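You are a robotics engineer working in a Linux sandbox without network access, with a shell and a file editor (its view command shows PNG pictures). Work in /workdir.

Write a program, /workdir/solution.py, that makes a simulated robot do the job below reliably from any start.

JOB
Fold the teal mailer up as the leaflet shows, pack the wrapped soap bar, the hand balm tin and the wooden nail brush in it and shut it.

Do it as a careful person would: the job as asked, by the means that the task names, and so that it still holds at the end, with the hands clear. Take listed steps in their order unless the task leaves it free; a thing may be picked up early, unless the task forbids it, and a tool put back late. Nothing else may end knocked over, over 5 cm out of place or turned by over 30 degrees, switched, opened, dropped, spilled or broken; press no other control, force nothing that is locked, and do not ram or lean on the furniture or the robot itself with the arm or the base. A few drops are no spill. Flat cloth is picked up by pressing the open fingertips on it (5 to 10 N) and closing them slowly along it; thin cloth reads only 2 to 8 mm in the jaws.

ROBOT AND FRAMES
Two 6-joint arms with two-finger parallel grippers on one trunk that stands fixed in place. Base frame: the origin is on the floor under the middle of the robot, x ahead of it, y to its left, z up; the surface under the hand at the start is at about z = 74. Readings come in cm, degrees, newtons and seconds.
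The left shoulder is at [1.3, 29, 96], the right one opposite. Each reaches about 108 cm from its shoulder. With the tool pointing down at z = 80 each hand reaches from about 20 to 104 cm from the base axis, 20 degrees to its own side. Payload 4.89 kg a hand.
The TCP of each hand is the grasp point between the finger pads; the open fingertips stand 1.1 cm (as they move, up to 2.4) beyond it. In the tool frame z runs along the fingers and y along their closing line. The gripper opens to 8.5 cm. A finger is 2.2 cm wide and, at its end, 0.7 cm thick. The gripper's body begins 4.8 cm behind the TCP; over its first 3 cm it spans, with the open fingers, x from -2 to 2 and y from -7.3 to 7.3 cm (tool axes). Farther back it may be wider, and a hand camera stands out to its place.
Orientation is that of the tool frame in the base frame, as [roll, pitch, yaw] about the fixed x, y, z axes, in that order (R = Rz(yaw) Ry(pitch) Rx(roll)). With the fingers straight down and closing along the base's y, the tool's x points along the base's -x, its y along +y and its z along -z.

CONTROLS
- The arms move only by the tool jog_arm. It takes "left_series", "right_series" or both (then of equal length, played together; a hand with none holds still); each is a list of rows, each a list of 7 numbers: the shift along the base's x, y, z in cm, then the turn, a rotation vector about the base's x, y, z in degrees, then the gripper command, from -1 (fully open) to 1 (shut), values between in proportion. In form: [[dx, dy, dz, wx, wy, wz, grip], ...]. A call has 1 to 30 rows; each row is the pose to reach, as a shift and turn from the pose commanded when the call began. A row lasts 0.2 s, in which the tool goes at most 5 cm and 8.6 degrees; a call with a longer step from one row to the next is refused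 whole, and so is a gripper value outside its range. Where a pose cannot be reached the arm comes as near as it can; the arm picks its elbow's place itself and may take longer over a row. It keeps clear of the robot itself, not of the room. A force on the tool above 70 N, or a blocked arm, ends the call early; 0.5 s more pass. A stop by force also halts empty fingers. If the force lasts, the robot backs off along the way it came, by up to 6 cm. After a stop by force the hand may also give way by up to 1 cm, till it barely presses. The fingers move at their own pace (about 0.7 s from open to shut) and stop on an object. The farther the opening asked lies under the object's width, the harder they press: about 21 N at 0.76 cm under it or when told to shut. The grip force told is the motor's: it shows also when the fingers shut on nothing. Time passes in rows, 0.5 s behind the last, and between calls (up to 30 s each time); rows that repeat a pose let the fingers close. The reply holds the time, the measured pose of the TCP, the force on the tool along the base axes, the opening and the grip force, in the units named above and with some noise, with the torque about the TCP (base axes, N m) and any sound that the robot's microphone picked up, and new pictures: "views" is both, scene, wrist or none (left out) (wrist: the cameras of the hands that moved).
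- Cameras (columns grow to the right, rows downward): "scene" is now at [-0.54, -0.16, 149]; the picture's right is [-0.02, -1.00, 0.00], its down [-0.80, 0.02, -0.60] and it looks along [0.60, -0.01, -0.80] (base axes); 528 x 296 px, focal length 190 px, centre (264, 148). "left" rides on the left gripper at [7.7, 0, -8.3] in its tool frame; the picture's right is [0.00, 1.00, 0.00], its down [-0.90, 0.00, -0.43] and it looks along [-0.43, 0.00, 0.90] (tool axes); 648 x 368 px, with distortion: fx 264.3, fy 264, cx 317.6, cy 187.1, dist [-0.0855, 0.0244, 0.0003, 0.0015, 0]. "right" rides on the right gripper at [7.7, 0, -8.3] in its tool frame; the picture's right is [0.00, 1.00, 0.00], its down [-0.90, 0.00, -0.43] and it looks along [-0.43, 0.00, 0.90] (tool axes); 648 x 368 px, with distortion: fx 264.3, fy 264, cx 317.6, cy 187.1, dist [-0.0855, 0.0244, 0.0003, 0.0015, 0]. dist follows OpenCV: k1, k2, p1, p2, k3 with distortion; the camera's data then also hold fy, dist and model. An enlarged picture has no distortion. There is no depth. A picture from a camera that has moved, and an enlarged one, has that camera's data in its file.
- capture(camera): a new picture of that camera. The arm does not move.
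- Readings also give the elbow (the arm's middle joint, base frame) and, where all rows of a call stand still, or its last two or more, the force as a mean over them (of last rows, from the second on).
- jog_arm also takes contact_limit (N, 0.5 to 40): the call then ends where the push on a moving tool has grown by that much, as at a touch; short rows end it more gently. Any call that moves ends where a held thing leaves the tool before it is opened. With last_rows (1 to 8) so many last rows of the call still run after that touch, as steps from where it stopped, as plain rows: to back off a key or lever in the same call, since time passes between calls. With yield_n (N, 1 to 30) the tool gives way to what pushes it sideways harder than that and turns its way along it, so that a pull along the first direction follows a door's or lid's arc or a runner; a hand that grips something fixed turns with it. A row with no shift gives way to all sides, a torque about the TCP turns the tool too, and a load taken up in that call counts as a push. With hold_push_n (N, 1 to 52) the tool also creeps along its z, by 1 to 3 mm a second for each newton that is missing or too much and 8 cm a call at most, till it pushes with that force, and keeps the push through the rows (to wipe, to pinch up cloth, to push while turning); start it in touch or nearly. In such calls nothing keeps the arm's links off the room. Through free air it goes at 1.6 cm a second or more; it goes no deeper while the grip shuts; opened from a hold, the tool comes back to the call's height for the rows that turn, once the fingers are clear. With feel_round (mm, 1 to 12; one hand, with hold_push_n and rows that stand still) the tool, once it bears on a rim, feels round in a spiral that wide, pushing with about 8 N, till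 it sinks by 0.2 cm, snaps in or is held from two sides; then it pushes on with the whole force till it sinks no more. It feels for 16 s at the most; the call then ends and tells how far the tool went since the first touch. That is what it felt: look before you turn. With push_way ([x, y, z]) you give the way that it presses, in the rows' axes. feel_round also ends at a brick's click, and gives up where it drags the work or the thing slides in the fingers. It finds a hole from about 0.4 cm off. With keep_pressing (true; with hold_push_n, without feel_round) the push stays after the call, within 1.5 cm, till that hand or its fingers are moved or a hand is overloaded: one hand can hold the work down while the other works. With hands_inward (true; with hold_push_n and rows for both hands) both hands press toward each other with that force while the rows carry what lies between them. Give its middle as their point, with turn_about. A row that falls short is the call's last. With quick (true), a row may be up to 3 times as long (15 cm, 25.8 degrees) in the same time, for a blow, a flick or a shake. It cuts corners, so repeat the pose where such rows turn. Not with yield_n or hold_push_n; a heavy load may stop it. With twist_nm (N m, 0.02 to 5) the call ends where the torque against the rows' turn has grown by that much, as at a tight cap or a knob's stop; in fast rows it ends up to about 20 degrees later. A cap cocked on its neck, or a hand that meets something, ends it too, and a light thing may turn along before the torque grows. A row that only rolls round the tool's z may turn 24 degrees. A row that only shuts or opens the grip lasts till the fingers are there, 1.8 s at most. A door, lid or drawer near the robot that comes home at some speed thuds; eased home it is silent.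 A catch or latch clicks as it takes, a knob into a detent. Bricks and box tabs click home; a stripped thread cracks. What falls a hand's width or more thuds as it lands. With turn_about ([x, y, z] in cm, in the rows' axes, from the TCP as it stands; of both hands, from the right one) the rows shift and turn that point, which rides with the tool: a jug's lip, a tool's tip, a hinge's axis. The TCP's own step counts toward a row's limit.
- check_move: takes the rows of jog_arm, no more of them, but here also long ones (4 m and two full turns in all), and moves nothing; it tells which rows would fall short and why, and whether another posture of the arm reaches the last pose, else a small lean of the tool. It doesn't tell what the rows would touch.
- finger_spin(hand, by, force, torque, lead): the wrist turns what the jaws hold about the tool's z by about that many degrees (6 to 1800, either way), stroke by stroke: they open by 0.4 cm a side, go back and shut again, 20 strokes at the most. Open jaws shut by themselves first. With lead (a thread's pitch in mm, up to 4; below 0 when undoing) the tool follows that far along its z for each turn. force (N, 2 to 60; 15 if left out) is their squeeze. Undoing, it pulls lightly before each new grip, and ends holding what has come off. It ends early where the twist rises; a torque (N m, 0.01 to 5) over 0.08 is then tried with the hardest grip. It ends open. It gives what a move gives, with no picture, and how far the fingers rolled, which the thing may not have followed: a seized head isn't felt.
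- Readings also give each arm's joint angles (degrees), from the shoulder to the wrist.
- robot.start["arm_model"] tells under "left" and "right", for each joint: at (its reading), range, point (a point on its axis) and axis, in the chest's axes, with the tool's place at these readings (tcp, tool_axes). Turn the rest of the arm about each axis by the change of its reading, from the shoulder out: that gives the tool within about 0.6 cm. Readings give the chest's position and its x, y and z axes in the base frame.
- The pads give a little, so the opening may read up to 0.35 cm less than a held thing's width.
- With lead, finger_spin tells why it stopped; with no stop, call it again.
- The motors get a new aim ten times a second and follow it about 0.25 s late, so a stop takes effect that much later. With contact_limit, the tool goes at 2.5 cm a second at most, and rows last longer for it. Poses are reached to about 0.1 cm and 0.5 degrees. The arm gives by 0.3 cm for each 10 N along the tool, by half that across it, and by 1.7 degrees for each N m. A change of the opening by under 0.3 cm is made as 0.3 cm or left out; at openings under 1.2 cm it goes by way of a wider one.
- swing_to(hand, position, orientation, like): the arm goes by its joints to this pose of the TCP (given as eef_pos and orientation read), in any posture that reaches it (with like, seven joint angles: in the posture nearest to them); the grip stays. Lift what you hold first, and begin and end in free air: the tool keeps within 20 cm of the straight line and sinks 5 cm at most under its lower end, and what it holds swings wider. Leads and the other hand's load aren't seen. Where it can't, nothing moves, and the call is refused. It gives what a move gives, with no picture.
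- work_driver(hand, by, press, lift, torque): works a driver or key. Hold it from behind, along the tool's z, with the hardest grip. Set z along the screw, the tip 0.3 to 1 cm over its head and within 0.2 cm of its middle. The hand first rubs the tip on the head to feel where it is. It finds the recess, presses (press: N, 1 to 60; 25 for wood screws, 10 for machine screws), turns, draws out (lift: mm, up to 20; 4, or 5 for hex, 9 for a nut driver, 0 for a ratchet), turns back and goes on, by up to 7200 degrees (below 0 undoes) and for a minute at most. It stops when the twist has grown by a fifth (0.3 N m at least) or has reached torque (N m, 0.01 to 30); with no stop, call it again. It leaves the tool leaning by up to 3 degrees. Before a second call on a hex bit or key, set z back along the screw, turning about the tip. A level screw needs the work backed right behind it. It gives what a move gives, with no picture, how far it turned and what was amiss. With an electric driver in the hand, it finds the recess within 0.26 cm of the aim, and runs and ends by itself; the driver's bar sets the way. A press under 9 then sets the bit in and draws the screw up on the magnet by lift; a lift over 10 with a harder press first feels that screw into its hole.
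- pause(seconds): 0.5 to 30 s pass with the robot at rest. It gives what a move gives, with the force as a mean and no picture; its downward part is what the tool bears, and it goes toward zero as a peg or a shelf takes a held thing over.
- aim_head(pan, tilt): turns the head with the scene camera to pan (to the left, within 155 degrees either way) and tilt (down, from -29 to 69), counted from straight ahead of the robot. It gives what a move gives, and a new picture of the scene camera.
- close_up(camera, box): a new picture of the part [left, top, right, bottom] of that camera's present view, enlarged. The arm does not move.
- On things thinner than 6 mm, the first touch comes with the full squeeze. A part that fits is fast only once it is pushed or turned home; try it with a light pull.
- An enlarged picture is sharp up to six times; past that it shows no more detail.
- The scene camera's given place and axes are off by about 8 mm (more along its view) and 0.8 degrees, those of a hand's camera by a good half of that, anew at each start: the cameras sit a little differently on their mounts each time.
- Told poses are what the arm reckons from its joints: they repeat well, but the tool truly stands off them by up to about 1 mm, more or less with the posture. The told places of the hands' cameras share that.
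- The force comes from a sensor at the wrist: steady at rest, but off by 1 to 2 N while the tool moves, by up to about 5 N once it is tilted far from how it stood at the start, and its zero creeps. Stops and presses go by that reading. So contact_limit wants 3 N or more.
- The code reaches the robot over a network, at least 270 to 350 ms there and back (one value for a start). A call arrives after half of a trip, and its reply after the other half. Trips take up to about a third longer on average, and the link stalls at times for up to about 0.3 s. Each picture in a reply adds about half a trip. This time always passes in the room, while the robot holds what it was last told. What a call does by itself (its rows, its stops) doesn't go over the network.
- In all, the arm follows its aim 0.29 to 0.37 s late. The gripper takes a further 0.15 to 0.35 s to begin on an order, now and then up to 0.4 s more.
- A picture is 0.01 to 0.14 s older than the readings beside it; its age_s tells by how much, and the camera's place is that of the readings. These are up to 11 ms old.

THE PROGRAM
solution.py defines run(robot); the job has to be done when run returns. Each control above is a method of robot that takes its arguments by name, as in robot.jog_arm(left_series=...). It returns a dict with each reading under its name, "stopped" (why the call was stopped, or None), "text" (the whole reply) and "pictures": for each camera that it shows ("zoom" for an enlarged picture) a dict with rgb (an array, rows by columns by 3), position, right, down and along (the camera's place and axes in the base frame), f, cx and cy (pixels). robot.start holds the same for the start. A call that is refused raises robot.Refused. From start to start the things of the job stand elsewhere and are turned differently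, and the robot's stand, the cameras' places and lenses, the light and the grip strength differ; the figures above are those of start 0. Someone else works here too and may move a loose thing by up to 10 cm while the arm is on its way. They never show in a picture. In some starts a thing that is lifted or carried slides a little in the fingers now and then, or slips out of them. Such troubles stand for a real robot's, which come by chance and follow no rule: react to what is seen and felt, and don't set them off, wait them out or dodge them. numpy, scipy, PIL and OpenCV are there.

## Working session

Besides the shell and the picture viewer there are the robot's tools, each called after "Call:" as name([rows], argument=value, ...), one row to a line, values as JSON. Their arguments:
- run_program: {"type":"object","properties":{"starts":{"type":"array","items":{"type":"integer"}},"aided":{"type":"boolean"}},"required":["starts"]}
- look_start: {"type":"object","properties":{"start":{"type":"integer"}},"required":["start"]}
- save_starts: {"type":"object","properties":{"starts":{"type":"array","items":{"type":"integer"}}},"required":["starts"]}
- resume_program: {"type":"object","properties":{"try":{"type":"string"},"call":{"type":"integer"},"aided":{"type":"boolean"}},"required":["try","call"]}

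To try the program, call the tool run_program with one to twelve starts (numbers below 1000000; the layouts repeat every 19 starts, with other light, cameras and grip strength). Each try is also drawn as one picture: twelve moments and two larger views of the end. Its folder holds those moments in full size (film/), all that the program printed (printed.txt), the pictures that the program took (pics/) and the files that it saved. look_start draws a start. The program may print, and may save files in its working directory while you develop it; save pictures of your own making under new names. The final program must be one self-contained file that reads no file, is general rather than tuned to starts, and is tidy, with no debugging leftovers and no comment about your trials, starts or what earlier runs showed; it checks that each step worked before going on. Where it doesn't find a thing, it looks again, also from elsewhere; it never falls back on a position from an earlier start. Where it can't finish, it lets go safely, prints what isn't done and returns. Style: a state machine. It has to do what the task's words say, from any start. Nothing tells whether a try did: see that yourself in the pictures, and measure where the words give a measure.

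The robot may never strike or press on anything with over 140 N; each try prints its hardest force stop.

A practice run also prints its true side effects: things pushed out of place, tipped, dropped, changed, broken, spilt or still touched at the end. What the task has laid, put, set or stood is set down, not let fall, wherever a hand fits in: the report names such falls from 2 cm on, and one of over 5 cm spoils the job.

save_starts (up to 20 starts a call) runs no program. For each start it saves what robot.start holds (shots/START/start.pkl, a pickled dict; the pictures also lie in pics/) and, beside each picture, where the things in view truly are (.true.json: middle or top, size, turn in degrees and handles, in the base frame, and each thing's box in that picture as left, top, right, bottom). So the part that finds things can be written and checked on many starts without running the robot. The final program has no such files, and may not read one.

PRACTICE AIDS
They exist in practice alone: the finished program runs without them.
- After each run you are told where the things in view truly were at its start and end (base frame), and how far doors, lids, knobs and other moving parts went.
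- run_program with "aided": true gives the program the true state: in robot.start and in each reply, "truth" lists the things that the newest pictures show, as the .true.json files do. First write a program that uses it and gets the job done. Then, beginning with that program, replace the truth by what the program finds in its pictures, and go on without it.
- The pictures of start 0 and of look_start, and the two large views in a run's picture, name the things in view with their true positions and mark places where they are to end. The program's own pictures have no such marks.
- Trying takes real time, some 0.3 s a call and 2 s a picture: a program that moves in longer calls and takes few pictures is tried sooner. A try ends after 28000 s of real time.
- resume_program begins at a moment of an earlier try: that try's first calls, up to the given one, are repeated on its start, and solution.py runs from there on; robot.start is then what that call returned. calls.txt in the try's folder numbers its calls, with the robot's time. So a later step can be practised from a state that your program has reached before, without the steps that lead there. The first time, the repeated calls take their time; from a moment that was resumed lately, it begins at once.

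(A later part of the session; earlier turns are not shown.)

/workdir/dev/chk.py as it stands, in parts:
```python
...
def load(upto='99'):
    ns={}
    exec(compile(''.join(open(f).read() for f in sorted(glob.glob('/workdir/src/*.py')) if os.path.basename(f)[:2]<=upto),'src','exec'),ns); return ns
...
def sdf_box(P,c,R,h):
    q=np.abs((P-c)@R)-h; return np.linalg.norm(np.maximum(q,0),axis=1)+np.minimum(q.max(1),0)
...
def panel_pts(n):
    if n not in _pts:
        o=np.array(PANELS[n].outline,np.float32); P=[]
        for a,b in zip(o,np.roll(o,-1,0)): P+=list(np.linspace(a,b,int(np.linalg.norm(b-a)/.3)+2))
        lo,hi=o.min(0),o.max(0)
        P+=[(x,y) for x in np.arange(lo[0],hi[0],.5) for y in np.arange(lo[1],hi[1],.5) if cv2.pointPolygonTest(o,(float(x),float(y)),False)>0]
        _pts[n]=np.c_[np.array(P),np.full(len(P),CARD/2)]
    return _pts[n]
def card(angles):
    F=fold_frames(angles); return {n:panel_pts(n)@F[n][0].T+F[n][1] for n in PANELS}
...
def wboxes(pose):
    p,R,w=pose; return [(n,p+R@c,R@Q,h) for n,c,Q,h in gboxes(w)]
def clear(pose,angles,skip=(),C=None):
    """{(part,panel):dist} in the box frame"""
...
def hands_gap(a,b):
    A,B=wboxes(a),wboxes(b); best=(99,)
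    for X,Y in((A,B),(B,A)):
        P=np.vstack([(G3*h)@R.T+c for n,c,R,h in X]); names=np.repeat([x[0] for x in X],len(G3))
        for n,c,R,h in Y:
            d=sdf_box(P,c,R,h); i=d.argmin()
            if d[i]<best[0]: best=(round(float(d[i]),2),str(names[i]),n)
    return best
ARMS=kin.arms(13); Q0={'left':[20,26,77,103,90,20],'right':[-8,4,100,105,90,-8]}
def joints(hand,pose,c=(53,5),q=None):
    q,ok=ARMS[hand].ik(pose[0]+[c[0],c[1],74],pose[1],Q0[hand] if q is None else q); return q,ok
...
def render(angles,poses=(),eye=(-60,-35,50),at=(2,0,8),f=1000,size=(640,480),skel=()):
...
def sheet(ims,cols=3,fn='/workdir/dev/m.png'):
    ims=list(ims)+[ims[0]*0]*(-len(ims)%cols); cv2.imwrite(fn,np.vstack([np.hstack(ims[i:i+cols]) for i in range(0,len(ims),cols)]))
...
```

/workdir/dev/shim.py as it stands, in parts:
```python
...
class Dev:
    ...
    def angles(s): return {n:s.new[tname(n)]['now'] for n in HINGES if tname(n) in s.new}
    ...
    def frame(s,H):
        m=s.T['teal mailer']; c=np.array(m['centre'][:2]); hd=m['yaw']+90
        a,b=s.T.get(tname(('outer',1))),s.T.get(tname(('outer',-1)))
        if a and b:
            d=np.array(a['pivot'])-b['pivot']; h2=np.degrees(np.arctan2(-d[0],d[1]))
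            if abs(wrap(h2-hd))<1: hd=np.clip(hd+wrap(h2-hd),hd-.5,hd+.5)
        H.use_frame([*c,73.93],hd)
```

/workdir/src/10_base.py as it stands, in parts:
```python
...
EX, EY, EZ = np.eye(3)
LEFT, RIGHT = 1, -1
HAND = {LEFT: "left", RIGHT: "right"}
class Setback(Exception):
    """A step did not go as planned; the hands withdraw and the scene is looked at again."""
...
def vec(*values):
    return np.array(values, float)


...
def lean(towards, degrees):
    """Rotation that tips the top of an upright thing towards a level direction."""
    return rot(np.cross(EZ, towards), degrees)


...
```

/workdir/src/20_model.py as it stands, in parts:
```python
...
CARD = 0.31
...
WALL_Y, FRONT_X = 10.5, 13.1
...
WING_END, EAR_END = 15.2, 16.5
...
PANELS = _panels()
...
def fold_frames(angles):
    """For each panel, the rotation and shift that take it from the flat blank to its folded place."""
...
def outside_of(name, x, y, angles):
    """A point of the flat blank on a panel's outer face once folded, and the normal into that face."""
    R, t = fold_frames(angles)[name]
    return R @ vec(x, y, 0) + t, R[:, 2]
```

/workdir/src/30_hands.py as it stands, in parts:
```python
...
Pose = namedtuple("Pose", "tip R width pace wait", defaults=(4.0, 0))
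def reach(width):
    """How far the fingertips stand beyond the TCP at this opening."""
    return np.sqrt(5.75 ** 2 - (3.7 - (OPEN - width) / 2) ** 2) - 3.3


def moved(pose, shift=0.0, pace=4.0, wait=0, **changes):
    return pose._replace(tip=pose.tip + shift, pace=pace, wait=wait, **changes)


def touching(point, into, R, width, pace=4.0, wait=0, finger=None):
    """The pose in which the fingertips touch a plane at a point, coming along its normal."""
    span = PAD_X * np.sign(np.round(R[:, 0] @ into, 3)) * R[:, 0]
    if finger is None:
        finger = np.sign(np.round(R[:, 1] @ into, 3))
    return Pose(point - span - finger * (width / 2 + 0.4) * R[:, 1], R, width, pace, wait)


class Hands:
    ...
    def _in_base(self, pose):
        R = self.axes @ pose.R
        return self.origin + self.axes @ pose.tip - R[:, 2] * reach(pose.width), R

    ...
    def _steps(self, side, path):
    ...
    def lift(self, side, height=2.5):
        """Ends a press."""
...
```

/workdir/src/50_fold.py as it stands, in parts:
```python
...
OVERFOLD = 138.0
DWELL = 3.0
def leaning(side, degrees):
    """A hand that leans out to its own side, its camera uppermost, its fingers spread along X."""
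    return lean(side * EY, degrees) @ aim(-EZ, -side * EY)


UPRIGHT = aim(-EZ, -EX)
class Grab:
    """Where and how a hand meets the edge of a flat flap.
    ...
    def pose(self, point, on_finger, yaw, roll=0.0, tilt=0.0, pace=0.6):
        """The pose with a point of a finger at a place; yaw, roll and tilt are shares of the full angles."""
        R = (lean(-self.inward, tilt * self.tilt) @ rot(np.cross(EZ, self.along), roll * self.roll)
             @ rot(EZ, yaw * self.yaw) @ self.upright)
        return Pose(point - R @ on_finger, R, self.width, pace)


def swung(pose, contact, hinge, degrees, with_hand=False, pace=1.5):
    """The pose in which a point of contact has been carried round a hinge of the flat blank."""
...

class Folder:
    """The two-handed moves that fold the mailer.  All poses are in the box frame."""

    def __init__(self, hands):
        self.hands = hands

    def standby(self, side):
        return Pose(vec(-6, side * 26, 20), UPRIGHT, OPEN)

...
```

View /workdir/start0/pics/000_scene.png

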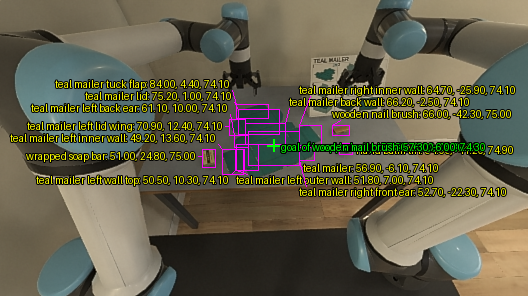

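```bash
cd /workdir; ls runs | tail -30; ls shots/12 shots/12/pics; cat shots/12/pics/*scene*.true.json | head -c 5000; ls dev/*.png *.png 2>/dev/null
```

```text
002_start1
003_start12
004_start12
005_start12
006_start12
007_start12
008_start12
009_start12
010_start12
011_start13
012_start12
013_start12
014_start12
015_start12
016_start12
017_start12
018_start12
019_start12
020_start12
021_start12
022_start12
023_start12
024_start12
025_start12
026_start12
027_start12
028_start12
shots/12:
pics
start.pkl

shots/12/pics:
000_left.json
000_left.png
000_left.true.json
000_right.json
000_right.png
000_right.true.json
000_scene.json
000_scene.png
000_scene.true.json
{"time_s": 0.0, "things": [{"name": "teal mailer", "centre": [53.2, 3.0, 74.1], "size": [21.6, 13.3, 0.3], "yaw": -87.0, "tilt": 0, "foot_top_z": [74.0, 74.3], "box": [238, 134, 293, 161]}, {"name": "wrapped soap bar", "centre": [43.5, 34.6, 75.0], "size": [7.8, 5.0, 2.0], "yaw": -22.0, "tilt": 0, "foot_top_z": [74.0, 76.0], "box": [172, 150, 195, 172]}, {"name": "teal mailer inside", "top": [53.6, 3.0, 74.3], "size": [17.2, 10.6], "yaw": -87.0}, {"name": "hand balm tin", "centre": [64.5, -27.9, 74.9], "size": [5.3, 5.3, 1.9], "yaw": 95.0, "tilt": 0, "foot_top_z": [74.0, 75.9], "box": [332, 123, 345, 135]}, {"name": "wooden nail brush", "centre": [45.6, -28.2, 75.0], "size": [8.4, 3.2, 2.0], "yaw": -145.0, "tilt": 0, "foot_top_z": [74.0, 76.0], "box": [335, 156, 356, 177]}, {"name": "teal mailer left inner wall", "centre": [52.1, 24.2, 74.1], "handles": [[51.9, 26.6, 74.1]], "moves": "turns", "axis": [1.0, 0.05, 0.0], "pivot": [52.2, 21.0, 74.1], "now": 0.0, "shut_open": [90.0, 0.0], "box": [204, 134, 224, 159]}, {"name": "teal mailer left wall top", "centre": [52.2, 20.7, 74.1], "moves": "turns", "axis": [1.0,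 0.05, 0.0], "pivot": [52.3, 20.3, 74.1], "now": 0.0, "shut_open": [90.0, 0.0], "box": [220, 134, 226, 159]}, {"name": "teal mailer left back ear", "centre": [62.2, 17.0, 74.1], "handles": [[61.7, 19.4, 74.1]], "moves": "turns", "axis": [1.0, 0.05, 0.0], "pivot": [62.6, 14.0, 74.1], "now": 0.0, "shut_open": [90.0, 0.0], "box": [227, 123, 243, 134]}, {"name": "teal mailer left outer wall", "centre": [52.4, 17.1, 74.1], "moves": "turns", "axis": [1.0, 0.05, 0.0], "pivot": [52.6, 13.8, 74.1], "now": 0.0, "shut_open": [90.0, 0.0], "box": [222, 133, 241, 161]}, {"name": "teal mailer left lid wing", "centre": [72.3, 16.2, 74.1], "handles": [[73.6, 18.6, 74.1]], "moves": "turns", "axis": [1.0, 0.05, 0.0], "pivot": [72.1, 13.7, 74.1], "now": 0.0, "shut_open": [90.0, 0.0], "box": [233, 103, 246, 122]}, {"name": "teal mailer left front ear", "centre": [42.7, 16.0, 74.1], "handles": [[43.0, 18.4, 74.1]], "moves": "turns", "axis": [1.0, 0.05, 0.0], "pivot": [42.7, 13.0, 74.1], "now": -0.0, "shut_open": [90.0, 0.0], "box": [222, 160, 239, 174]}, {"name": "teal mailer right inner wall", "centre": [54.3, -18.2, 74.1], "handles": [[54.4, -20.6, 74.1]], "moves": "turns", "axis": [-1.0, -0.05, 0.0], "pivot": [54.1, -15.0, 74.1], "now": 0.0, "shut_open": [90.0, 0.0], "box": [308, 136, 327, 161]}, {"name": "leaflet", "centre": [87.0, -32.5, 87.3], "size": [42.0, 19.3, 26.5], "yaw": -94.0, "tilt": 0, "foot_top_z": [74.0, 100.5], "box": [299, 34, 402, 115]}, {"name": "teal mailer right wall top", "centre": [54.1, -14.7, 74.1], "moves": "turns", "axis": [-1.0, -0.05, 0.0], "pivot": [54.1, -14.3, 74.1], "now": 0.0, "shut_open": [90.0, 0.0], "box": [307, 136, 311, 161]}, {"name": "teal mailer back wall", "centre": [63.1, 3.5, 74.1], "moves": "turns", "axis": [0.05, -1.0, 0.0], "pivot": [59.8, 3.4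, 74.1], "now": -0.0, "shut_open": [90.0, 0.0], "box": [242, 122, 291, 135]}, {"name": "teal mailer right outer wall", "centre": [53.9, -11.1, 74.1], "moves": "turns", "axis": [-1.0, -0.05, 0.0], "pivot": [53.8, -7.8, 74.1], "now": 0.0, "shut_open": [90.0, 0.0], "box": [291, 135, 310, 162]}]}dev/a.png
dev/b.png
dev/m.png
dev/sheet.png
```

```bash
cd /workdir; ls runs/00[1-4]*/pics | head -80; cat runs/028_start12/printed.txt; cat dev/kin.py
```

```text
runs/002_start1/pics:
000_left.json
000_left.png
000_right.json
000_right.png
000_scene.json
000_scene.png

runs/003_start12/pics:
000_left.json
000_left.png
000_right.json
000_right.png
000_scene.json
000_scene.png
002_scene.json
002_scene.png
003_zoom.json
003_zoom.png
004_zoom.json
004_zoom.png
005_scene.json
005_scene.png
006_zoom.json
006_zoom.png
008_right.json
008_right.png

runs/004_start12/pics:
000_left.json
000_left.png
000_right.json
000_right.png
000_scene.json
000_scene.png
009_scene.json
009_scene.png
010_zoom.json
010_zoom.png
014_zoom.json
014_zoom.png
016_zoom.json
016_zoom.png
019_zoom.json
019_zoom.png
021_zoom.json
021_zoom.png
024_zoom.json
024_zoom.png
[1 t=0]  L [59.2 27.8 98.8] F[0. 0. 0.] w8.5 R [ 59.4 -35.3 101.1] F[0. 0. 0.] w8.5
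        [53.2, 3.0, 74.1] -87.0 0
      hold -0.08252568783191805 [-6.93 -5.65 17.95]
      edge felt at [ 0.07 -0.03  0.05] [-3.51  0.27  0.52] [-7.72 -6.01 23.64]
[9 t=19] under L [-11.8   0.1   1.9] F[-5. -1.  2.] w6.5 R [8.2 0.  0.6] F[-3. -4. 23.] w8.5
       front=4 back=12 outerL=2 outerR=2 [53.6, 3.1, 75.5] -87.0 12
      hold -0.09252568783190895 [-6.66 -5.61 18.83]
[13 t=26] rocked L [-11.7   0.2   1.9] F[-1. -0.  3.] w6.5 R [2.2 0.  0.6] F[-7. -6. 19.] w8.5
       fearL=1 fearR=1 [55.3, 3.3, 74.1] -87.0 0
[16 t=33] over L [-2.7  0.1  1.9] F[-1. -0.  3.] w6.5 R [2.3 0.  0.6] F[-9. -6. 25.] w8.5
       fearL=1 fearR=1 [55.3, 3.3, 74.1] -87.0 0
[19 t=39] front done L [-11.8  -0.1  11.1] F[-0. -0.  3.] w6.5 R [ 2.2 -0.   1.9] F[-1. -2. -2.] w8.5
       fearL=1 fearR=1 [55.3, 3.3, 74.2] -87.0 0
      # 20 STOP stopped in row 7 (right hand): the force on the tool passed its limit at 79 N (the readings are from after the stop) (hand on the other arm); the commanded pose is now the measured one
Traceback (most recent call last):
  File "solution.py", line 475, in run
    F.back_wall(); DBG('back done')
    ~~~~~~~~~~~^^
  File "solution.py", line 409, in back_wall
    hands.move({RIGHT: [moved(spot, 8 * EZ), moved(spot, 0.3 * EZ, wait=1)],
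    ~~~~~~~~~~^^^^^^^^^^^^^^^^^^^^^^^^^^^^^^^^^^^^^^^^^^^^^^^^^^^^^^^^^^^^^^
  File "solution.py", line 252, in move
    raise Setback(f"a move ended early: {stopped or 'out of reach'}")
<run_path>.Setback: a move ended early: stopped in row 7 (right hand): the force on the tool passed its limit at 79 N (the readings are from after the stop) (hand on the other arm); the commanded pose is now the measured one
import numpy as np,pickle
from scipy.spatial.transform import Rotation as Rot
def rodr(a,q):
    K=np.array([[0,-a[2],a[1]],[a[2],0,-a[0]],[-a[1],a[0],0]]); return np.eye(3)+np.sin(q)*K+(1-np.cos(q))*K@K
class Arm:
    def __init__(s,m,chest=(0,0,96.)):
        k=[0,1,3,4,5,6]
        s.at=np.array(m['at'])[k]; s.lim=np.array(m['range'])[k]; s.pt=np.array(m['point'])[k]+chest
        s.ax=np.array(m['axis'])[k]; s.ax/=np.linalg.norm(s.ax,axis=1)[:,None]
        s.tcp=np.array(m['tcp'])+chest; s.R0=Rot.from_matrix(np.array(m['tool_axes']).T).as_matrix()
    def fk(s,q):
        R=np.eye(3); t=np.zeros(3); P=[];A=[]
        for i in range(6):
            P.append(R@s.pt[i]+t); A.append(R@s.ax[i])
            r=rodr(s.ax[i],np.radians(q[i]-s.at[i])); t=t+R@(s.pt[i]-r@s.pt[i]); R=R@r
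        return R@s.tcp+t,R@s.R0,np.array(P),np.array(A)
    def ik(s,p,R,q):
        q=np.array(q,float)
        for it in range(60):
            p0,R0,P,A=s.fk(q); e=np.r_[p-p0,20*Rot.from_matrix(R@R0.T).as_rotvec()]
            if np.linalg.norm(e)<0.01: return q,True
            J=np.r_[np.cross(A,p0-P).T,20*A.T]
            d=np.degrees(np.linalg.solve(J.T@J+0.3*np.eye(6),J.T@e)); q=q+d*min(1,15/np.abs(d).max())
        return q,False
def arms(n=13):
    st=pickle.load(open(f'/workdir/shots/{n}/start.pkl','rb'))
    return {h:Arm(st['arm_model'][h]) for h in('left','right')}
```

View /workdir/dev/a.png

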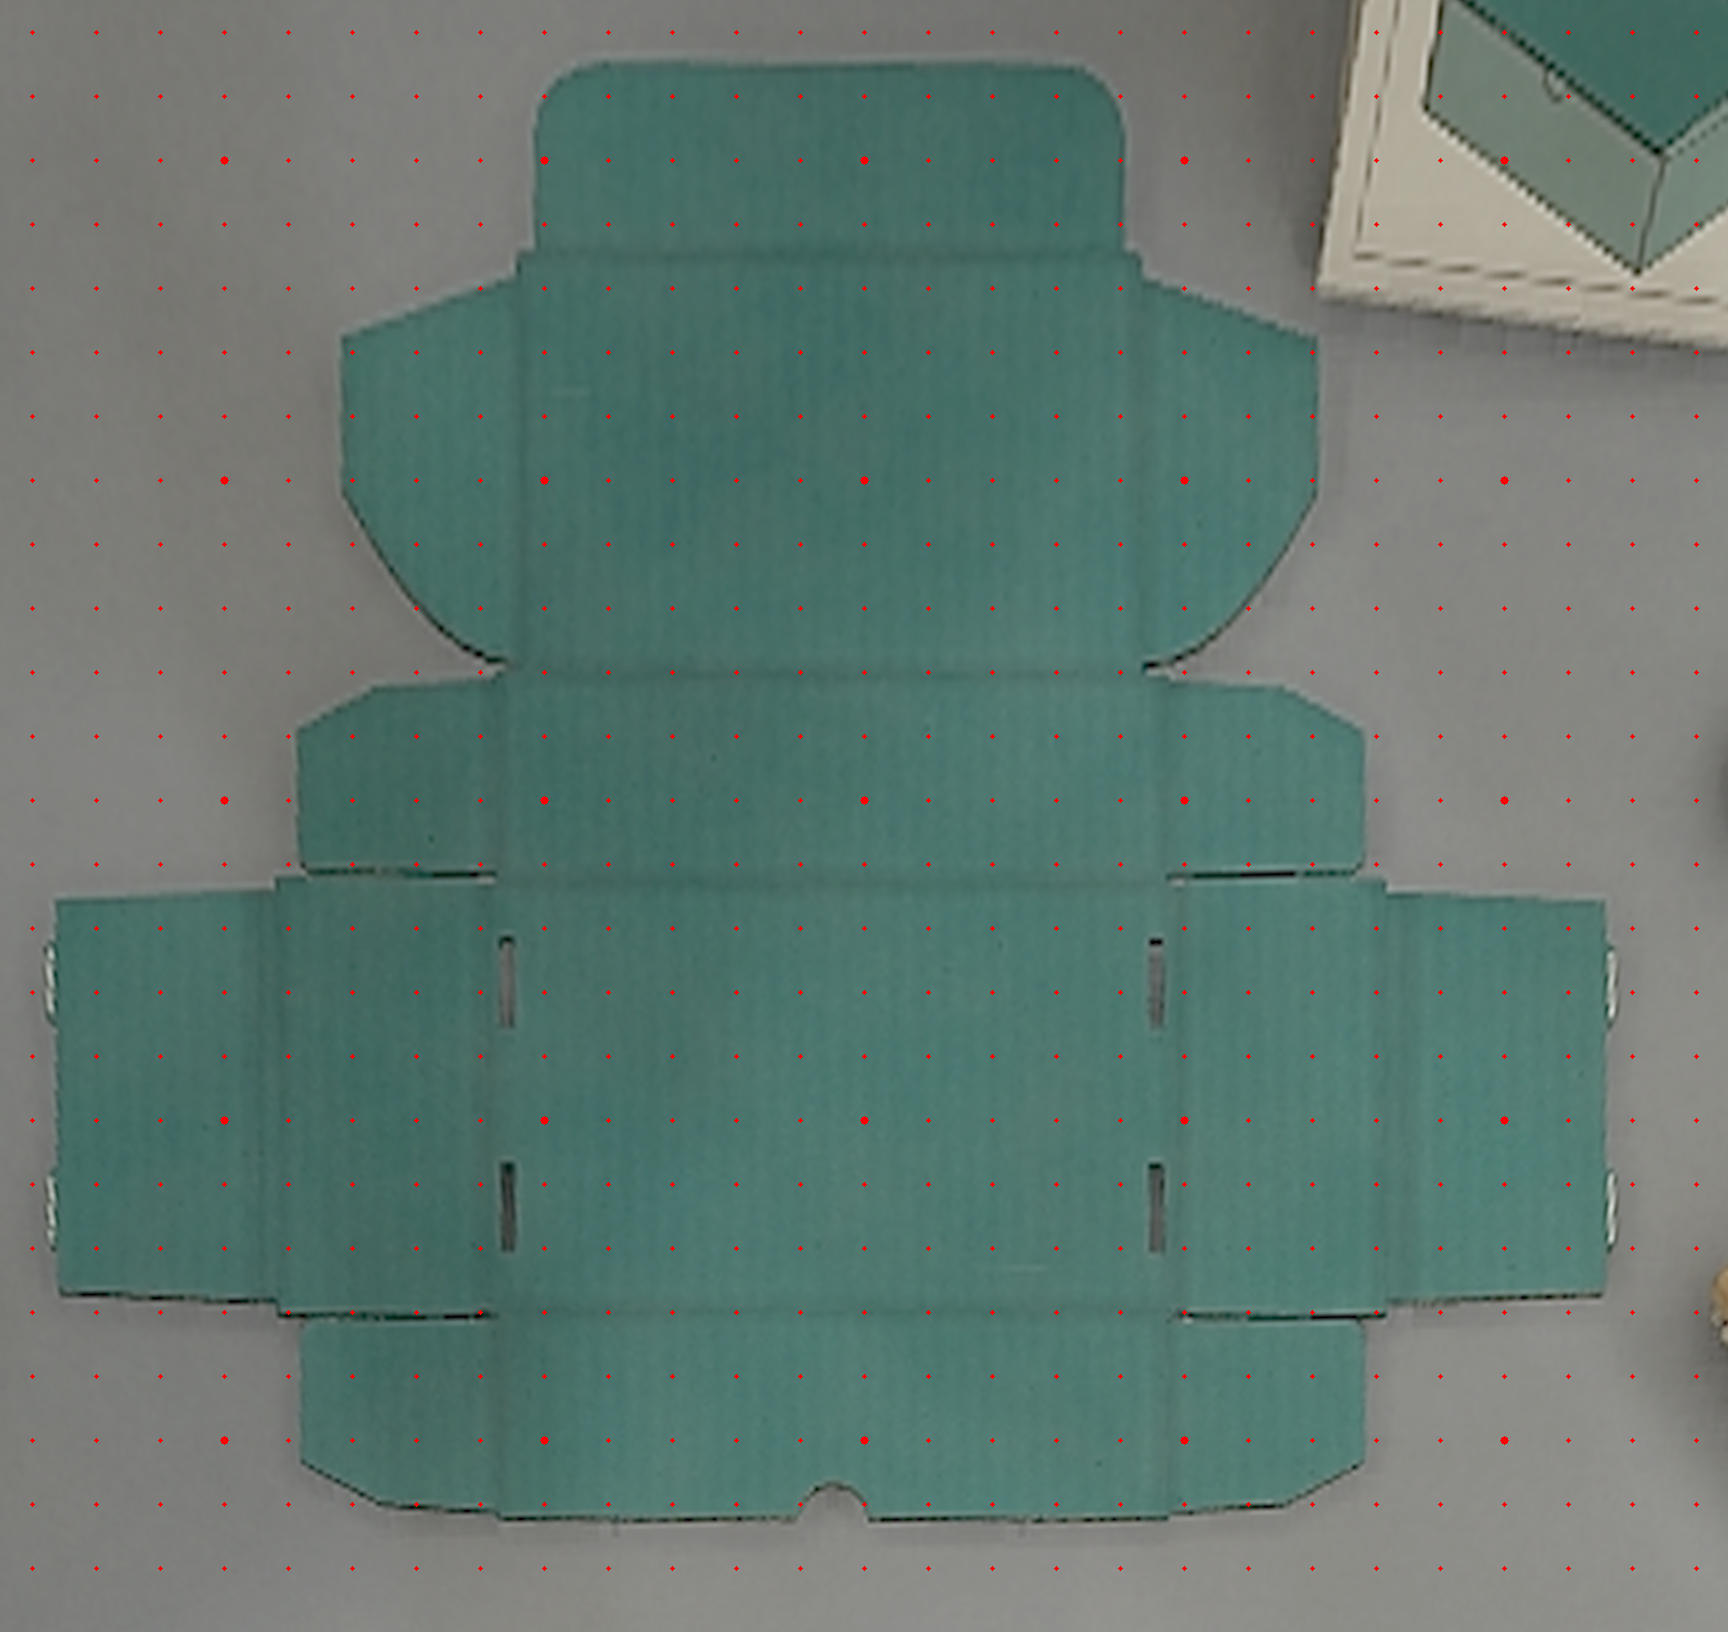

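```bash
cd /workdir; cat > dev/dry.py <<'EOF'
"""dry run of Folder stages: hand-hand gap, IK, clearance; active hinges are pushed kinematically"""
import sys; sys.path.insert(0,'/workdir/dev')
from chk import *
import chk
A=load(); globals().update({k:v for k,v in A.items() if not k.startswith('__')})
def sub(h): return [n for n in PANELS if n==h or (PANELS[n].parent and h in chain(n))]
def chain(n):
    o=[]
    while n: o.append(n); n=PANELS[n].parent
    return o
def sh(n): return (n[0].replace('front ','f').replace('back ','b')+'LR'[n[1]<0]) if isinstance(n,tuple) else n
def cp(p): return (p.tip-p.R[:,2]*reach(p.width),p.R,p.width)
class Dry(Hands):
    def __init__(s,angles,active=(),c=(53,5),limits={},start=None,quiet=False):
        s.origin,s.axes=np.zeros(3),np.eye(3); s.goal={}; s.width={}; s.ang=dict(angles); s.active=list(active); s.c=c; s.lim=limits; s.n=0; s.quiet=quiet
        s.rest={h:angles.get(h,0) for h in active}; s.frames=[]; s.q={}; s.reply={}; s.pressing={}
        for k in HAND: s.set(k,(start or {}).get(k) or Folder(s).standby(k))
    def set(s,k,p): s.goal[k]=s._in_base(p); s.width[k]=p.width
    def resync(s,k): pass
    def measured(s,k): return s.pose(k)
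    def opening(s,k): return s.width[k]
    def force(s,k): return s.pressing.get(k,np.zeros(3))
    def call(s,name,**kw): return {'stopped':None,'text':''}
    def press(s,k,n,way=-EZ,rows=5,then=()):
        s.pressing[k]=-n*way
        if way[2]==-1: p=s.pose(k); s.set(k,moved(p,-0.3*EZ))
        if then: s.move({k:list(then)})
    def feel(s,k,way,limit=3,pace=.25):
        p=s.pose(k)
        if way[2]<0 and p.tip[2]+way[2]<0: way=way*p.tip[2]/-way[2]
        s.move({k:[moved(p,way)]}); return True
    def pen(s,poses,h):
        F=fold_frames(s.ang); P=np.vstack([panel_pts(n)@F[n][0].T+F[n][1] for n in sub(h)]); best=(9,'')
        for p in poses:
            for n,c,R,hh in wboxes(p):
                best=min(best,(sdf_box(P,c,R,hh).min()-CARD/2,n))
        return best
    def move(s,paths,**o):
        s.n+=1
        steps={k:s._steps(k,[p._replace(pace=min(p.pace,1.0),wait=0) for p in path]) for k,path in paths.items()}
        N=max(map(len,steps.values())); gap=(99,); cl={}; qs={k:[] for k in paths}; bad=[]; push=set()
        for i in range(N):
            for k,st in steps.items(): s.set(k,st[min(i,len(st)-1)])
            P={k:cp(s.pose(k)) for k in HAND}
            for h in s.active:
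                while s.ang.get(h,0)>s.rest[h]:
                    s.ang[h]-=1
                    if s.pen([P[k] for k in paths],h)[0]<0: s.ang[h]+=1; break
                a0=s.ang.get(h,0)
                while s.ang.get(h,0)<min(s.lim.get(h,140),a0+25):
                    d,part=s.pen([P[k] for k in paths],h)
                    if d>-0.12: break
                    s.ang[h]=s.ang.get(h,0)+1; push.add(part)
                s.rest[h]=max(s.rest[h],.6*(s.ang.get(h,0)-6.5))
                s.mx=getattr(s,'mx',{}); s.mx[h]=max(s.mx.get(h,0),s.ang.get(h,0))
            if np.linalg.norm(P[1][0]-P[-1][0])<45: gap=min(gap,hands_gap(P[1],P[-1]))
            C=card(s.ang)
            for k in HAND:
                for (part,pn),d in clear(P[k],s.ang,C=C).items():
                    if part in('pad','backing') and (pn=='table' or pn=='base' or any(pn in sub(h) for h in s.active)) and d>-0.45: continue
                    key=('LR'[k<0],pn); cl[key]=min(cl.get(key,(99,)),(round(d,1),part))
            for k in paths:
                q,ok=joints(HAND[k],P[k],s.c,s.q.get(k)); s.q[k]=q; qs[k].append(q); L=ARMS[HAND[k]].lim
                if not ok or (q<L[:,0]+3).any() or (q>L[:,1]-3).any(): bad.append((HAND[k],i,np.round(q)))
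            s.frames.append((dict(s.ang),[P[1],P[-1]],s.n))
        w=sorted(cl.items(),key=lambda e:e[1])[:5]
        if not s.quiet:
            print(f"m{s.n} f{len(s.frames)}",''.join('LR'[k<0] for k in paths),'gap',gap[0] if gap[0]<8 else '-',' '.join(f"{a}.{v[1]}/{sh(b)}={v[0]}" for (a,b),v in w if v[0]<1.5),'|',' '.join(f'{sh(h)}={s.ang.get(h,0):.0f}({s.mx[h]:.0f})' for h in s.active),*push,
              *[f"j5 {np.array(v)[:,4].min():.0f}..{np.array(v)[:,4].max():.0f} j6 {np.array(v)[:,5].min():.0f}..{np.array(v)[:,5].max():.0f}" for v in qs.values()], ('BAD',len(bad),bad[len(bad)//2]) if bad else '')
        return False
    def show(s,idx,cols=3,**kw): sheet([render(s.frames[i][0],s.frames[i][1],**kw) for i in idx],cols)
A['DBG']=lambda *a,**k:None
EOF
python3 - <<'EOF'
import json,glob
for n in range(19):
    T={}
    for f in glob.glob(f'/workdir/shots/{n}/pics/*.true.json'):
        for t in json.load(open(f))['things']: T[t['name']]=t
    print(n,[T[k]['size'] for k in ('teal mailer','wrapped soap bar','hand balm tin','wooden nail brush') if k in T], T['teal mailer']['centre'][:2],(T['teal mailer']['yaw']+270)%360-180)
EOF
```

```text
0 [[21.6, 13.3, 0.3], [7.8, 5.0, 2.0], [5.3, 5.3, 1.9], [8.4, 3.2, 2.0]] [56.9, -6.1] 21.0
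1 [[21.6, 13.3, 0.3], [7.8, 5.0, 2.0], [5.3, 5.3, 1.9], [8.4, 3.2, 2.0]] [66.3, 5.7] -7.0
2 [[21.6, 13.3, 0.3], [7.8, 5.0, 2.0], [5.3, 5.3, 1.9], [8.4, 3.2, 2.0]] [68.5, 2.0] 60.0
3 [[21.6, 13.3, 0.3], [7.8, 5.0, 2.0], [5.3, 5.3, 1.9], [8.4, 3.2, 2.0]] [45.2, -0.2] -5.0
4 [[21.6, 13.3, 0.3], [7.8, 5.0, 2.0], [5.3, 5.3, 1.9], [8.4, 3.2, 2.0]] [60.4, 9.9] -26.0
5 [[21.6, 13.3, 0.3], [7.8, 5.0, 2.0], [5.3, 5.3, 1.9], [8.4, 3.2, 2.0]] [66.6, -5.9] -111.0
6 [[21.6, 13.3, 0.3], [7.8, 5.0, 2.0], [5.3, 5.3, 1.9], [8.4, 3.2, 2.0]] [66.9, 13.7] 13.0
7 [[21.6, 13.3, 0.3], [7.8, 5.0, 2.0], [5.3, 5.3, 1.9], [8.4, 3.2, 2.0]] [65.2, 9.8] 125.0
8 [[21.6, 13.3, 0.3], [7.8, 5.0, 2.0], [5.3, 5.3, 1.9], [8.4, 3.2, 2.0]] [68.9, 13.9] -60.0
9 [[21.6, 13.3, 0.3], [7.8, 5.0, 2.0], [5.3, 5.3, 1.9], [8.4, 3.2, 2.0]] [49.0, -7.1] 11.0
10 [[21.6, 13.3, 0.3], [7.8, 5.0, 2.0], [5.3, 5.3, 1.9], [8.4, 3.2, 2.0]] [47.4, -5.9] 12.0
11 [[21.6, 13.3, 0.3], [7.8, 5.0, 2.0], [5.3, 5.3, 1.9], [8.4, 3.2, 2.0]] [77.6, 29.4] -76.0
12 [[21.6, 13.3, 0.3], [7.8, 5.0, 2.0], [5.3, 5.3, 1.9], [8.4, 3.2, 2.0]] [53.2, 3.0] 3.0
13 [[21.6, 13.3, 0.3], [7.8, 5.0, 2.0], [5.3, 5.3, 1.9], [8.4, 3.2, 2.0]] [56.0, -1.5] 19.0
14 [[21.6, 13.3, 0.3], [7.8, 5.0, 2.0], [5.3, 5.3, 1.9], [8.4, 3.2, 2.0]] [65.4, 15.0] 51.0
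15 [[21.6, 13.3, 0.3], [7.8, 5.0, 2.0], [5.3, 5.3, 1.9], [8.4, 3.2, 2.0]] [56.6, 2.7] -28.0
16 [[21.6, 13.3, 0.3], [7.8, 5.0, 2.0], [5.3, 5.3, 1.9], [8.4, 3.2, 2.0]] [57.2, 12.9] 14.0
17 [[21.6, 13.3, 0.3], [7.8, 5.0, 2.0], [5.3, 5.3, 1.9], [8.4, 3.2, 2.0]] [52.1, 3.0] -59.0
18 [[21.6, 13.3, 0.3], [7.8, 5.0, 2.0], [5.3, 5.3, 1.9], [8.4, 3.2, 2.0]] [47.8, -2.9] -22.0
```

```bash
cd /workdir; python3 - <<'EOF'
s=open('src/50_fold.py').read()
i=s.index('class Folder:')
s=s[:i]+'''def on_card(side, x, y, outward, backward=0.0):
    """The pose in which shut fingers stand on flat card."""
    return touching(vec(x, y, CARD), -EZ, lean(EX, backward) @ leaning(side, outward), 0.0)


class Folder:
    """The two-handed moves that fold the mailer.  All poses are in the box frame."""

    def __init__(self, hands):
        self.hands = hands

    def standby(self, side):
        return Pose(vec(-6, side * 27, 20), leaning(side, 0), 0.0)

    def withdraw(self, paths=None):
        """Takes both hands to where they wait, by way of any given poses."""
        self.hands.move({side: [*(paths or {}).get(side, ()), self.standby(side)] for side in HAND})

    def hold_down(self, side, spot, newtons, other=()):
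        """Presses on a spot, while the other hand goes through some poses, and checks that it bears on the card."""
        hands = self.hands
        paths = {side: [moved(spot, -11 * spot.R[:, 2]), moved(spot, 0.3 * EZ, wait=1)], -side: other}
        hands.move({hand: path for hand, path in paths.items() if path})
        hands.press(side, newtons, rows=7)
        height = hands.measured(side).tip[2] - spot.tip[2]
        print('      hold',height,hands.force(side))
        if not -1.2 < height < 0.6 or hands.force(side)[2] < 0.5 * newtons:
            raise Setback(f"the holding hand presses with {hands.force(side)[2]:.0f} N at {height:.1f} cm")

    def let_go(self, side):
        """Ends a press.  Returns the pose from which the hand can go anywhere."""
        self.hands.lift(side)
        pose = self.hands.pose(side)
        return moved(pose, -9 * pose.R[:, 2])

    def get_under(self, side, grab, newtons=6.0):
        """Gets both fingertips under the edge of a flap that lies flat.

        The first fingertip is set against the cut edge and lifts it a little by friction as
        the hand rolls; the second one, still on the table, then takes the edge on its face.
        Returns the pose at the end and the point at which the edge rests on the fingers.
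        """
        hands = self.hands

        def now():
            pose = hands.measured(side)
            return pose.tip + pose.R @ grab.first

        if not hands.feel(side, -1.6 * EZ):
            raise Setback("the table was not felt beside the flap")
        hands.move({side: [grab.pose(grab.edge - 0.25 * grab.inward + now()[2] * EZ, grab.first, -1, pace=0.3)]})
        hands.press(side, newtons, grab.inward, 7)
        start = now()
        print('      edge felt at',start-grab.edge,hands.force(side),hands.force(-side))
        if abs((start - grab.edge) @ grab.inward) > 1.2:
            raise Setback("the flap's edge was not felt")
        start += 0.1 * grab.inward
        roll = [grab.pose(start + k * grab.rise * EZ, grab.first, -1, k, pace=0.5) for k in (0, 0.33, 0.66, 1)]
        level = grab.pose(start + grab.rise * EZ, grab.first, 0, 1)
        taken = level.tip + level.R @ grab.second + 0.05 * grab.inward
        raised = taken + grab.drift + 1.7 * EZ
        last = grab.pose(raised, grab.second, 0, 0, 1)
        hands.move({side: roll + [level, grab.pose(taken, grab.second, 1, 1),
                                  grab.pose(taken + 0.85 * EZ, grab.second, 1, 1, 0.5),
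                                  grab.pose(raised, grab.second, 1, 1, 1), grab.pose(raised, grab.second, 1, 0, 1), last]})
        return last, raised

    def arc(self, panel, x, y, states, R, width, pace=2.0):
        """Poses that push on a point of a panel's outer face through a list of fold states."""
        return [touching(*outside_of(panel, x, y, angles), R, width, pace) for angles in states]

    def overfold(self, side, arc, seconds=DWELL):
        self.hands.move({side: arc})
        self.hands.call("pause", seconds=seconds)

    def front_wall(self):
        hands = self.hands
        grab = Grab(vec(-FRONT_X, -3.6, 0), EX, EY, UPRIGHT, 6.6, 1.1, 0.5 * EX, 38)
        self.hold_down(RIGHT, on_card(RIGHT, 2.5, -1, 20, 25), 36, [moved(grab.hover, 10 * EZ), moved(grab.hover, wait=1)])
        under, _ = self.get_under(LEFT, grab, 10.0)
        DBG('under')
        arc = self.arc("front", -11.7, 0, [{"front": a} for a in np.linspace(45, OVERFOLD - 3, 8)], under.R, under.width)
        hands.move({LEFT: arc})
        hands.press(LEFT, 11, outside_of("front", 0, 0, {"front": OVERFOLD})[1], 14)
        DBG('over')
        back = arc[::-1][:7]
        hands.move({LEFT: back + [moved(back[-1], vec(-2, 0, 8))]})
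        self.withdraw({RIGHT: [self.let_go(RIGHT)]})

    def back_wall(self):
        hands = self.hands
        grab = Grab(vec(19.6, WING_END, 0), -EY, EX, leaning(LEFT, 0), 2.6, 1.1, vec(-0.25, 0.1, 0), 48)
        self.hold_down(RIGHT, on_card(RIGHT, 0.8, -3, 35), 34, [moved(grab.hover, 12 * EZ), moved(grab.hover, wait=1)])
        under, contact = self.get_under(LEFT, grab)
        DBG('under')
        rise = [moved(swung(under, contact, "back", a, True), -inward * EY, 1.5)
                for a, inward in ((8, 0.1), (16, 0.2), (24, 0.3), (34, 0.3), (46, 0.3))]
        hands.move({LEFT: rise})
        DBG('rise')
        R = lean(EX, 12) @ leaning(LEFT, 48)
        behind = lean(EX, 15) @ leaning(LEFT, 35)
        over = [self.arc("lid", x, y, [{"back": a}], turn, 0.0, 3.0)[0] for a, x, y, turn in
                ((8, 21.5, 19, R), (8, 21.5, 12.5, R), (25, 21.5, 12, R), (42, 21, 11.5, R), (58, 20.5, 11, R), (75, 20, 10, R), (90, 19, 9, behind),
                 (105, 17.5, 8, behind), (120, 16.5, 7, behind), (132, 16, 7, behind), (OVERFOLD + 2, 16, 7, behind))]
        hands.move({LEFT: rise[::-1][:4] + [moved(rise[1], 3 * EY)]})
        DBG('free')
        hands.lift(RIGHT)
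        self.hold_down(RIGHT, on_card(RIGHT, 0, -20.5, 40), 20, over[:1])
        self.overfold(LEFT, over[1:])
        DBG('over')
        hands.move({LEFT: over[::-1][:7] + [moved(over[4], vec(2, 10, 2))]})
        self.withdraw({RIGHT: [self.let_go(RIGHT)]})
'''
open('src/50_fold.py','w').write(s)
EOF
cat > dev/t3.py <<'EOF'
from dry import *
H=Dry({},['front'],limits={'front':136}); Folder(H).front_wall()
H=Dry({'front':78},['back']); Folder(H).back_wall()
n=len(H.frames); H.show(np.linspace(40,n-60,9).astype(int),eye=(-50,-45,45),f=800,size=(480,360))
EOF
cd dev; time python3 t3.py
```

```text
m1 f41 RL gap - R.follower/base=0.6 R.follower/table=0.9 L.follower/front=1.3 L.follower/table=1.4 | front=0(0) j5 62..89 j6 100..112 j5 90..90 j6 37..84 
      hold 0.0 [ 0.  0. 36.]
m2 f42 L gap - R.follower/base=0.3 R.follower/table=0.6 L.follower/table=0.7 L.follower/front=0.9 | front=0(0) j5 90..90 j6 37..37 
m3 f45 L gap - R.follower/base=0.3 L.follower/front=0.4 R.follower/table=0.6 L.follower/table=0.7 | front=0(0) j5 90..90 j6 36..37 
      edge felt at [-0.25  0.    0.  ] [-10.  -0.  -0.] [ 0.  0. 36.]
m4 f59 L gap - R.follower/base=0.3 L.follower/front=0.4 L.follower/table=0.6 R.follower/table=0.6 | front=0(0) j5 83..116 j6 26..38 
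m5 f76 L gap 4.72 R.follower/base=0.3 R.follower/table=0.6 | front=0(0) j5 112..115 j6 31..38 
m6 f98 L gap 4.72 R.follower/base=0.3 R.follower/table=0.6 | front=0(0) j5 112..115 j6 31..38 
m7 f101 R gap - R.follower/base=1.1 R.follower/table=1.4 | front=0(0) j5 62..62 j6 112..112 
m8 f139 LR gap -  | front=0(0) j5 90..115 j6 40..85 j5 62..90 j6 99..112 
m1 f42 RL gap - R.follower/base=0.9 R.follower/table=1.2 L.follower/wingL=1.3 L.follower/table=1.4 | back=0(0) j5 56..88 j6 99..112 j5 90..90 j6 86..102 
      hold -4.440892098500626e-16 [ 0.  0. 34.]
m2 f43 L gap - R.follower/base=0.6 L.follower/table=0.7 L.follower/wingL=0.8 R.follower/table=0.9 | back=0(0) j5 90..90 j6 102..102 
m3 f46 L gap - L.follower/wingL=0.4 R.follower/base=0.6 L.follower/table=0.7 R.follower/table=0.9 | back=0(0) j5 90..90 j6 102..103 
      edge felt at [0.   0.25 0.  ] [0. 6. 0.] [ 0.  0. 34.]
m4 f62 L gap - L.follower/wingL=0.2 L.follower/table=0.4 R.follower/base=0.6 R.follower/table=0.9 | back=0(0) j5 43..90 j6 54..103 
m5 f78 L gap - R.follower/base=0.6 R.follower/table=0.9 | back=0(0) j5 34..42 j6 73..75 
m6 f92 L gap - R.follower/base=0.6 R.follower/table=0.9 | back=0(0) j5 34..40 j6 70..74 
m7 f95 R gap - R.follower/base=1.4 | back=0(0) j5 57..57 j6 112..112 
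m8 f132 RL gap - R.pad/innerR=0.3 L.follower/table=0.6 R.follower/table=1.1 | back=0(0) j5 50..57 j6 74..111 j5 41..46 j6 70..73 
      hold -6.661338147750939e-16 [ 0.  0. 20.]
m9 f176 L gap - R.pad/innerR=0.1 L.follower/wingL=0.3 L.follower/table=0.6 R.follower/table=0.8 | back=0(0) j5 44..55 j6 74..93 
m10 f211 L gap - R.pad/innerR=0.1 R.follower/table=0.8 | back=0(0) j5 44..55 j6 69..93 
m11 f214 R gap - R.pad/innerR=0.9 | back=0(0) j5 50..50 j6 85..85 
m12 f239 LR gap -  | back=0(0) j5 49..90 j6 70..85 j5 50..90 j6 76..99 
real	0m19.683s
user	0m19.301s
sys	0m0.213s
```

```bash
cd /workdir/dev; cat >> dry.py <<'EOF'
def dry(angles,active,**kw):
    H=Dry(angles,active,**kw)
    def dbg(tag='',**k):
        if tag=='under': H.ang[H.active[0]]=35; H.move({s:[H.pose(s)] for s in HAND if abs(H.pose(s).tip[2]-1.8)<1})
    A['DBG']=dbg
    return H,Folder(H)
EOF
cat > t3.py <<'EOF'
from dry import *
H,F=dry({},['front'],limits={'front':136}); F.front_wall()
H,F=dry({'front':78},['back']); F.back_wall()
n=len(H.frames); H.show(np.linspace(60,n-60,9).astype(int),eye=(-50,-45,45),f=800,size=(480,360))
EOF
python3 t3.py | grep -v '^    '
```

```text
m1 f41 RL gap - R.follower/base=0.6 R.follower/table=0.9 L.follower/front=1.3 L.follower/table=1.4 | front=0(0) j5 62..89 j6 100..112 j5 90..90 j6 37..84 
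m2 f42 L gap - R.follower/base=0.3 R.follower/table=0.6 L.follower/table=0.7 L.follower/front=0.9 | front=0(0) j5 90..90 j6 37..37 
m3 f45 L gap - R.follower/base=0.3 L.follower/front=0.4 R.follower/table=0.6 L.follower/table=0.7 | front=0(0) j5 90..90 j6 36..37 
m4 f59 L gap - R.follower/base=0.3 L.follower/front=0.4 L.follower/table=0.6 R.follower/table=0.6 | front=0(0) j5 83..116 j6 26..38 
m5 f60 LR gap - L.follower/front=0.1 R.follower/base=0.3 R.follower/table=0.6 L.follower/table=1.2 | front=25(25) j5 116..116 j6 38..38 j5 62..62 j6 112..112 
m6 f77 L gap 4.72 L.follower/front=-0.1 R.follower/base=0.3 R.follower/table=0.6 | front=134(134) backing follower pad j5 112..115 j6 31..38 
m7 f99 L gap 4.72 L.follower/front=0.3 R.follower/base=0.3 R.follower/table=0.6 | front=76(134) j5 112..115 j6 31..38 
m8 f102 R gap - R.follower/base=1.1 R.follower/table=1.4 | front=76(134) j5 62..62 j6 112..112 
m9 f140 LR gap -  | front=76(134) j5 90..115 j6 40..85 j5 62..90 j6 99..112 
m1 f42 RL gap - R.follower/base=0.9 R.follower/table=1.2 L.follower/wingL=1.3 L.follower/table=1.4 | back=0(0) j5 56..88 j6 99..112 j5 90..90 j6 86..102 
m2 f43 L gap - R.follower/base=0.6 L.follower/table=0.7 L.follower/wingL=0.8 R.follower/table=0.9 | back=0(0) j5 90..90 j6 102..102 
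m3 f46 L gap - L.follower/wingL=0.4 R.follower/base=0.6 L.follower/table=0.7 R.follower/table=0.9 | back=0(0) j5 90..90 j6 102..103 
m4 f62 L gap - L.follower/wingL=0.2 L.follower/table=0.4 R.follower/base=0.6 R.follower/table=0.9 | back=0(0) j5 43..90 j6 54..103 
m5 f63 LR gap - L.follower/wingL=0.1 R.follower/base=0.6 L.follower/table=0.9 R.follower/table=0.9 | back=13(13) j5 43..43 j6 76..76 j5 57..57 j6 112..112 
m6 f79 L gap - L.follower/wingL=-0.1 R.follower/base=0.6 R.follower/table=0.9 | back=60(60) follower pad j5 34..42 j6 73..75 
m7 f93 L gap - L.follower/wingL=-0.0 R.follower/base=0.6 R.follower/table=0.9 | back=32(60) j5 34..40 j6 70..74 
m8 f96 R gap - R.follower/base=1.4 | back=32(60) j5 57..57 j6 112..112 
m9 f133 RL gap - R.pad/innerR=0.3 L.follower/table=0.6 R.follower/table=1.1 | back=32(60) j5 50..57 j6 74..111 j5 41..46 j6 70..73 
m10 f177 L gap - L.coupler/wingL=-0.1 L.follower/lid=-0.1 R.pad/innerR=0.1 L.follower/table=0.6 R.follower/table=0.8 | back=139(139) follower coupler pad j5 44..55 j6 74..93 
m11 f212 L gap - L.coupler/wingL=0.0 L.follower/lid=0.0 R.pad/innerR=0.1 R.follower/table=0.8 L.coupler/tuck=1.2 | back=79(139) j5 44..55 j6 69..93 
m12 f215 R gap - R.pad/innerR=0.9 | back=79(139) j5 50..50 j6 85..85 
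m13 f240 LR gap -  | back=79(139) j5 49..90 j6 70..85 j5 50..90 j6 76..99 
```

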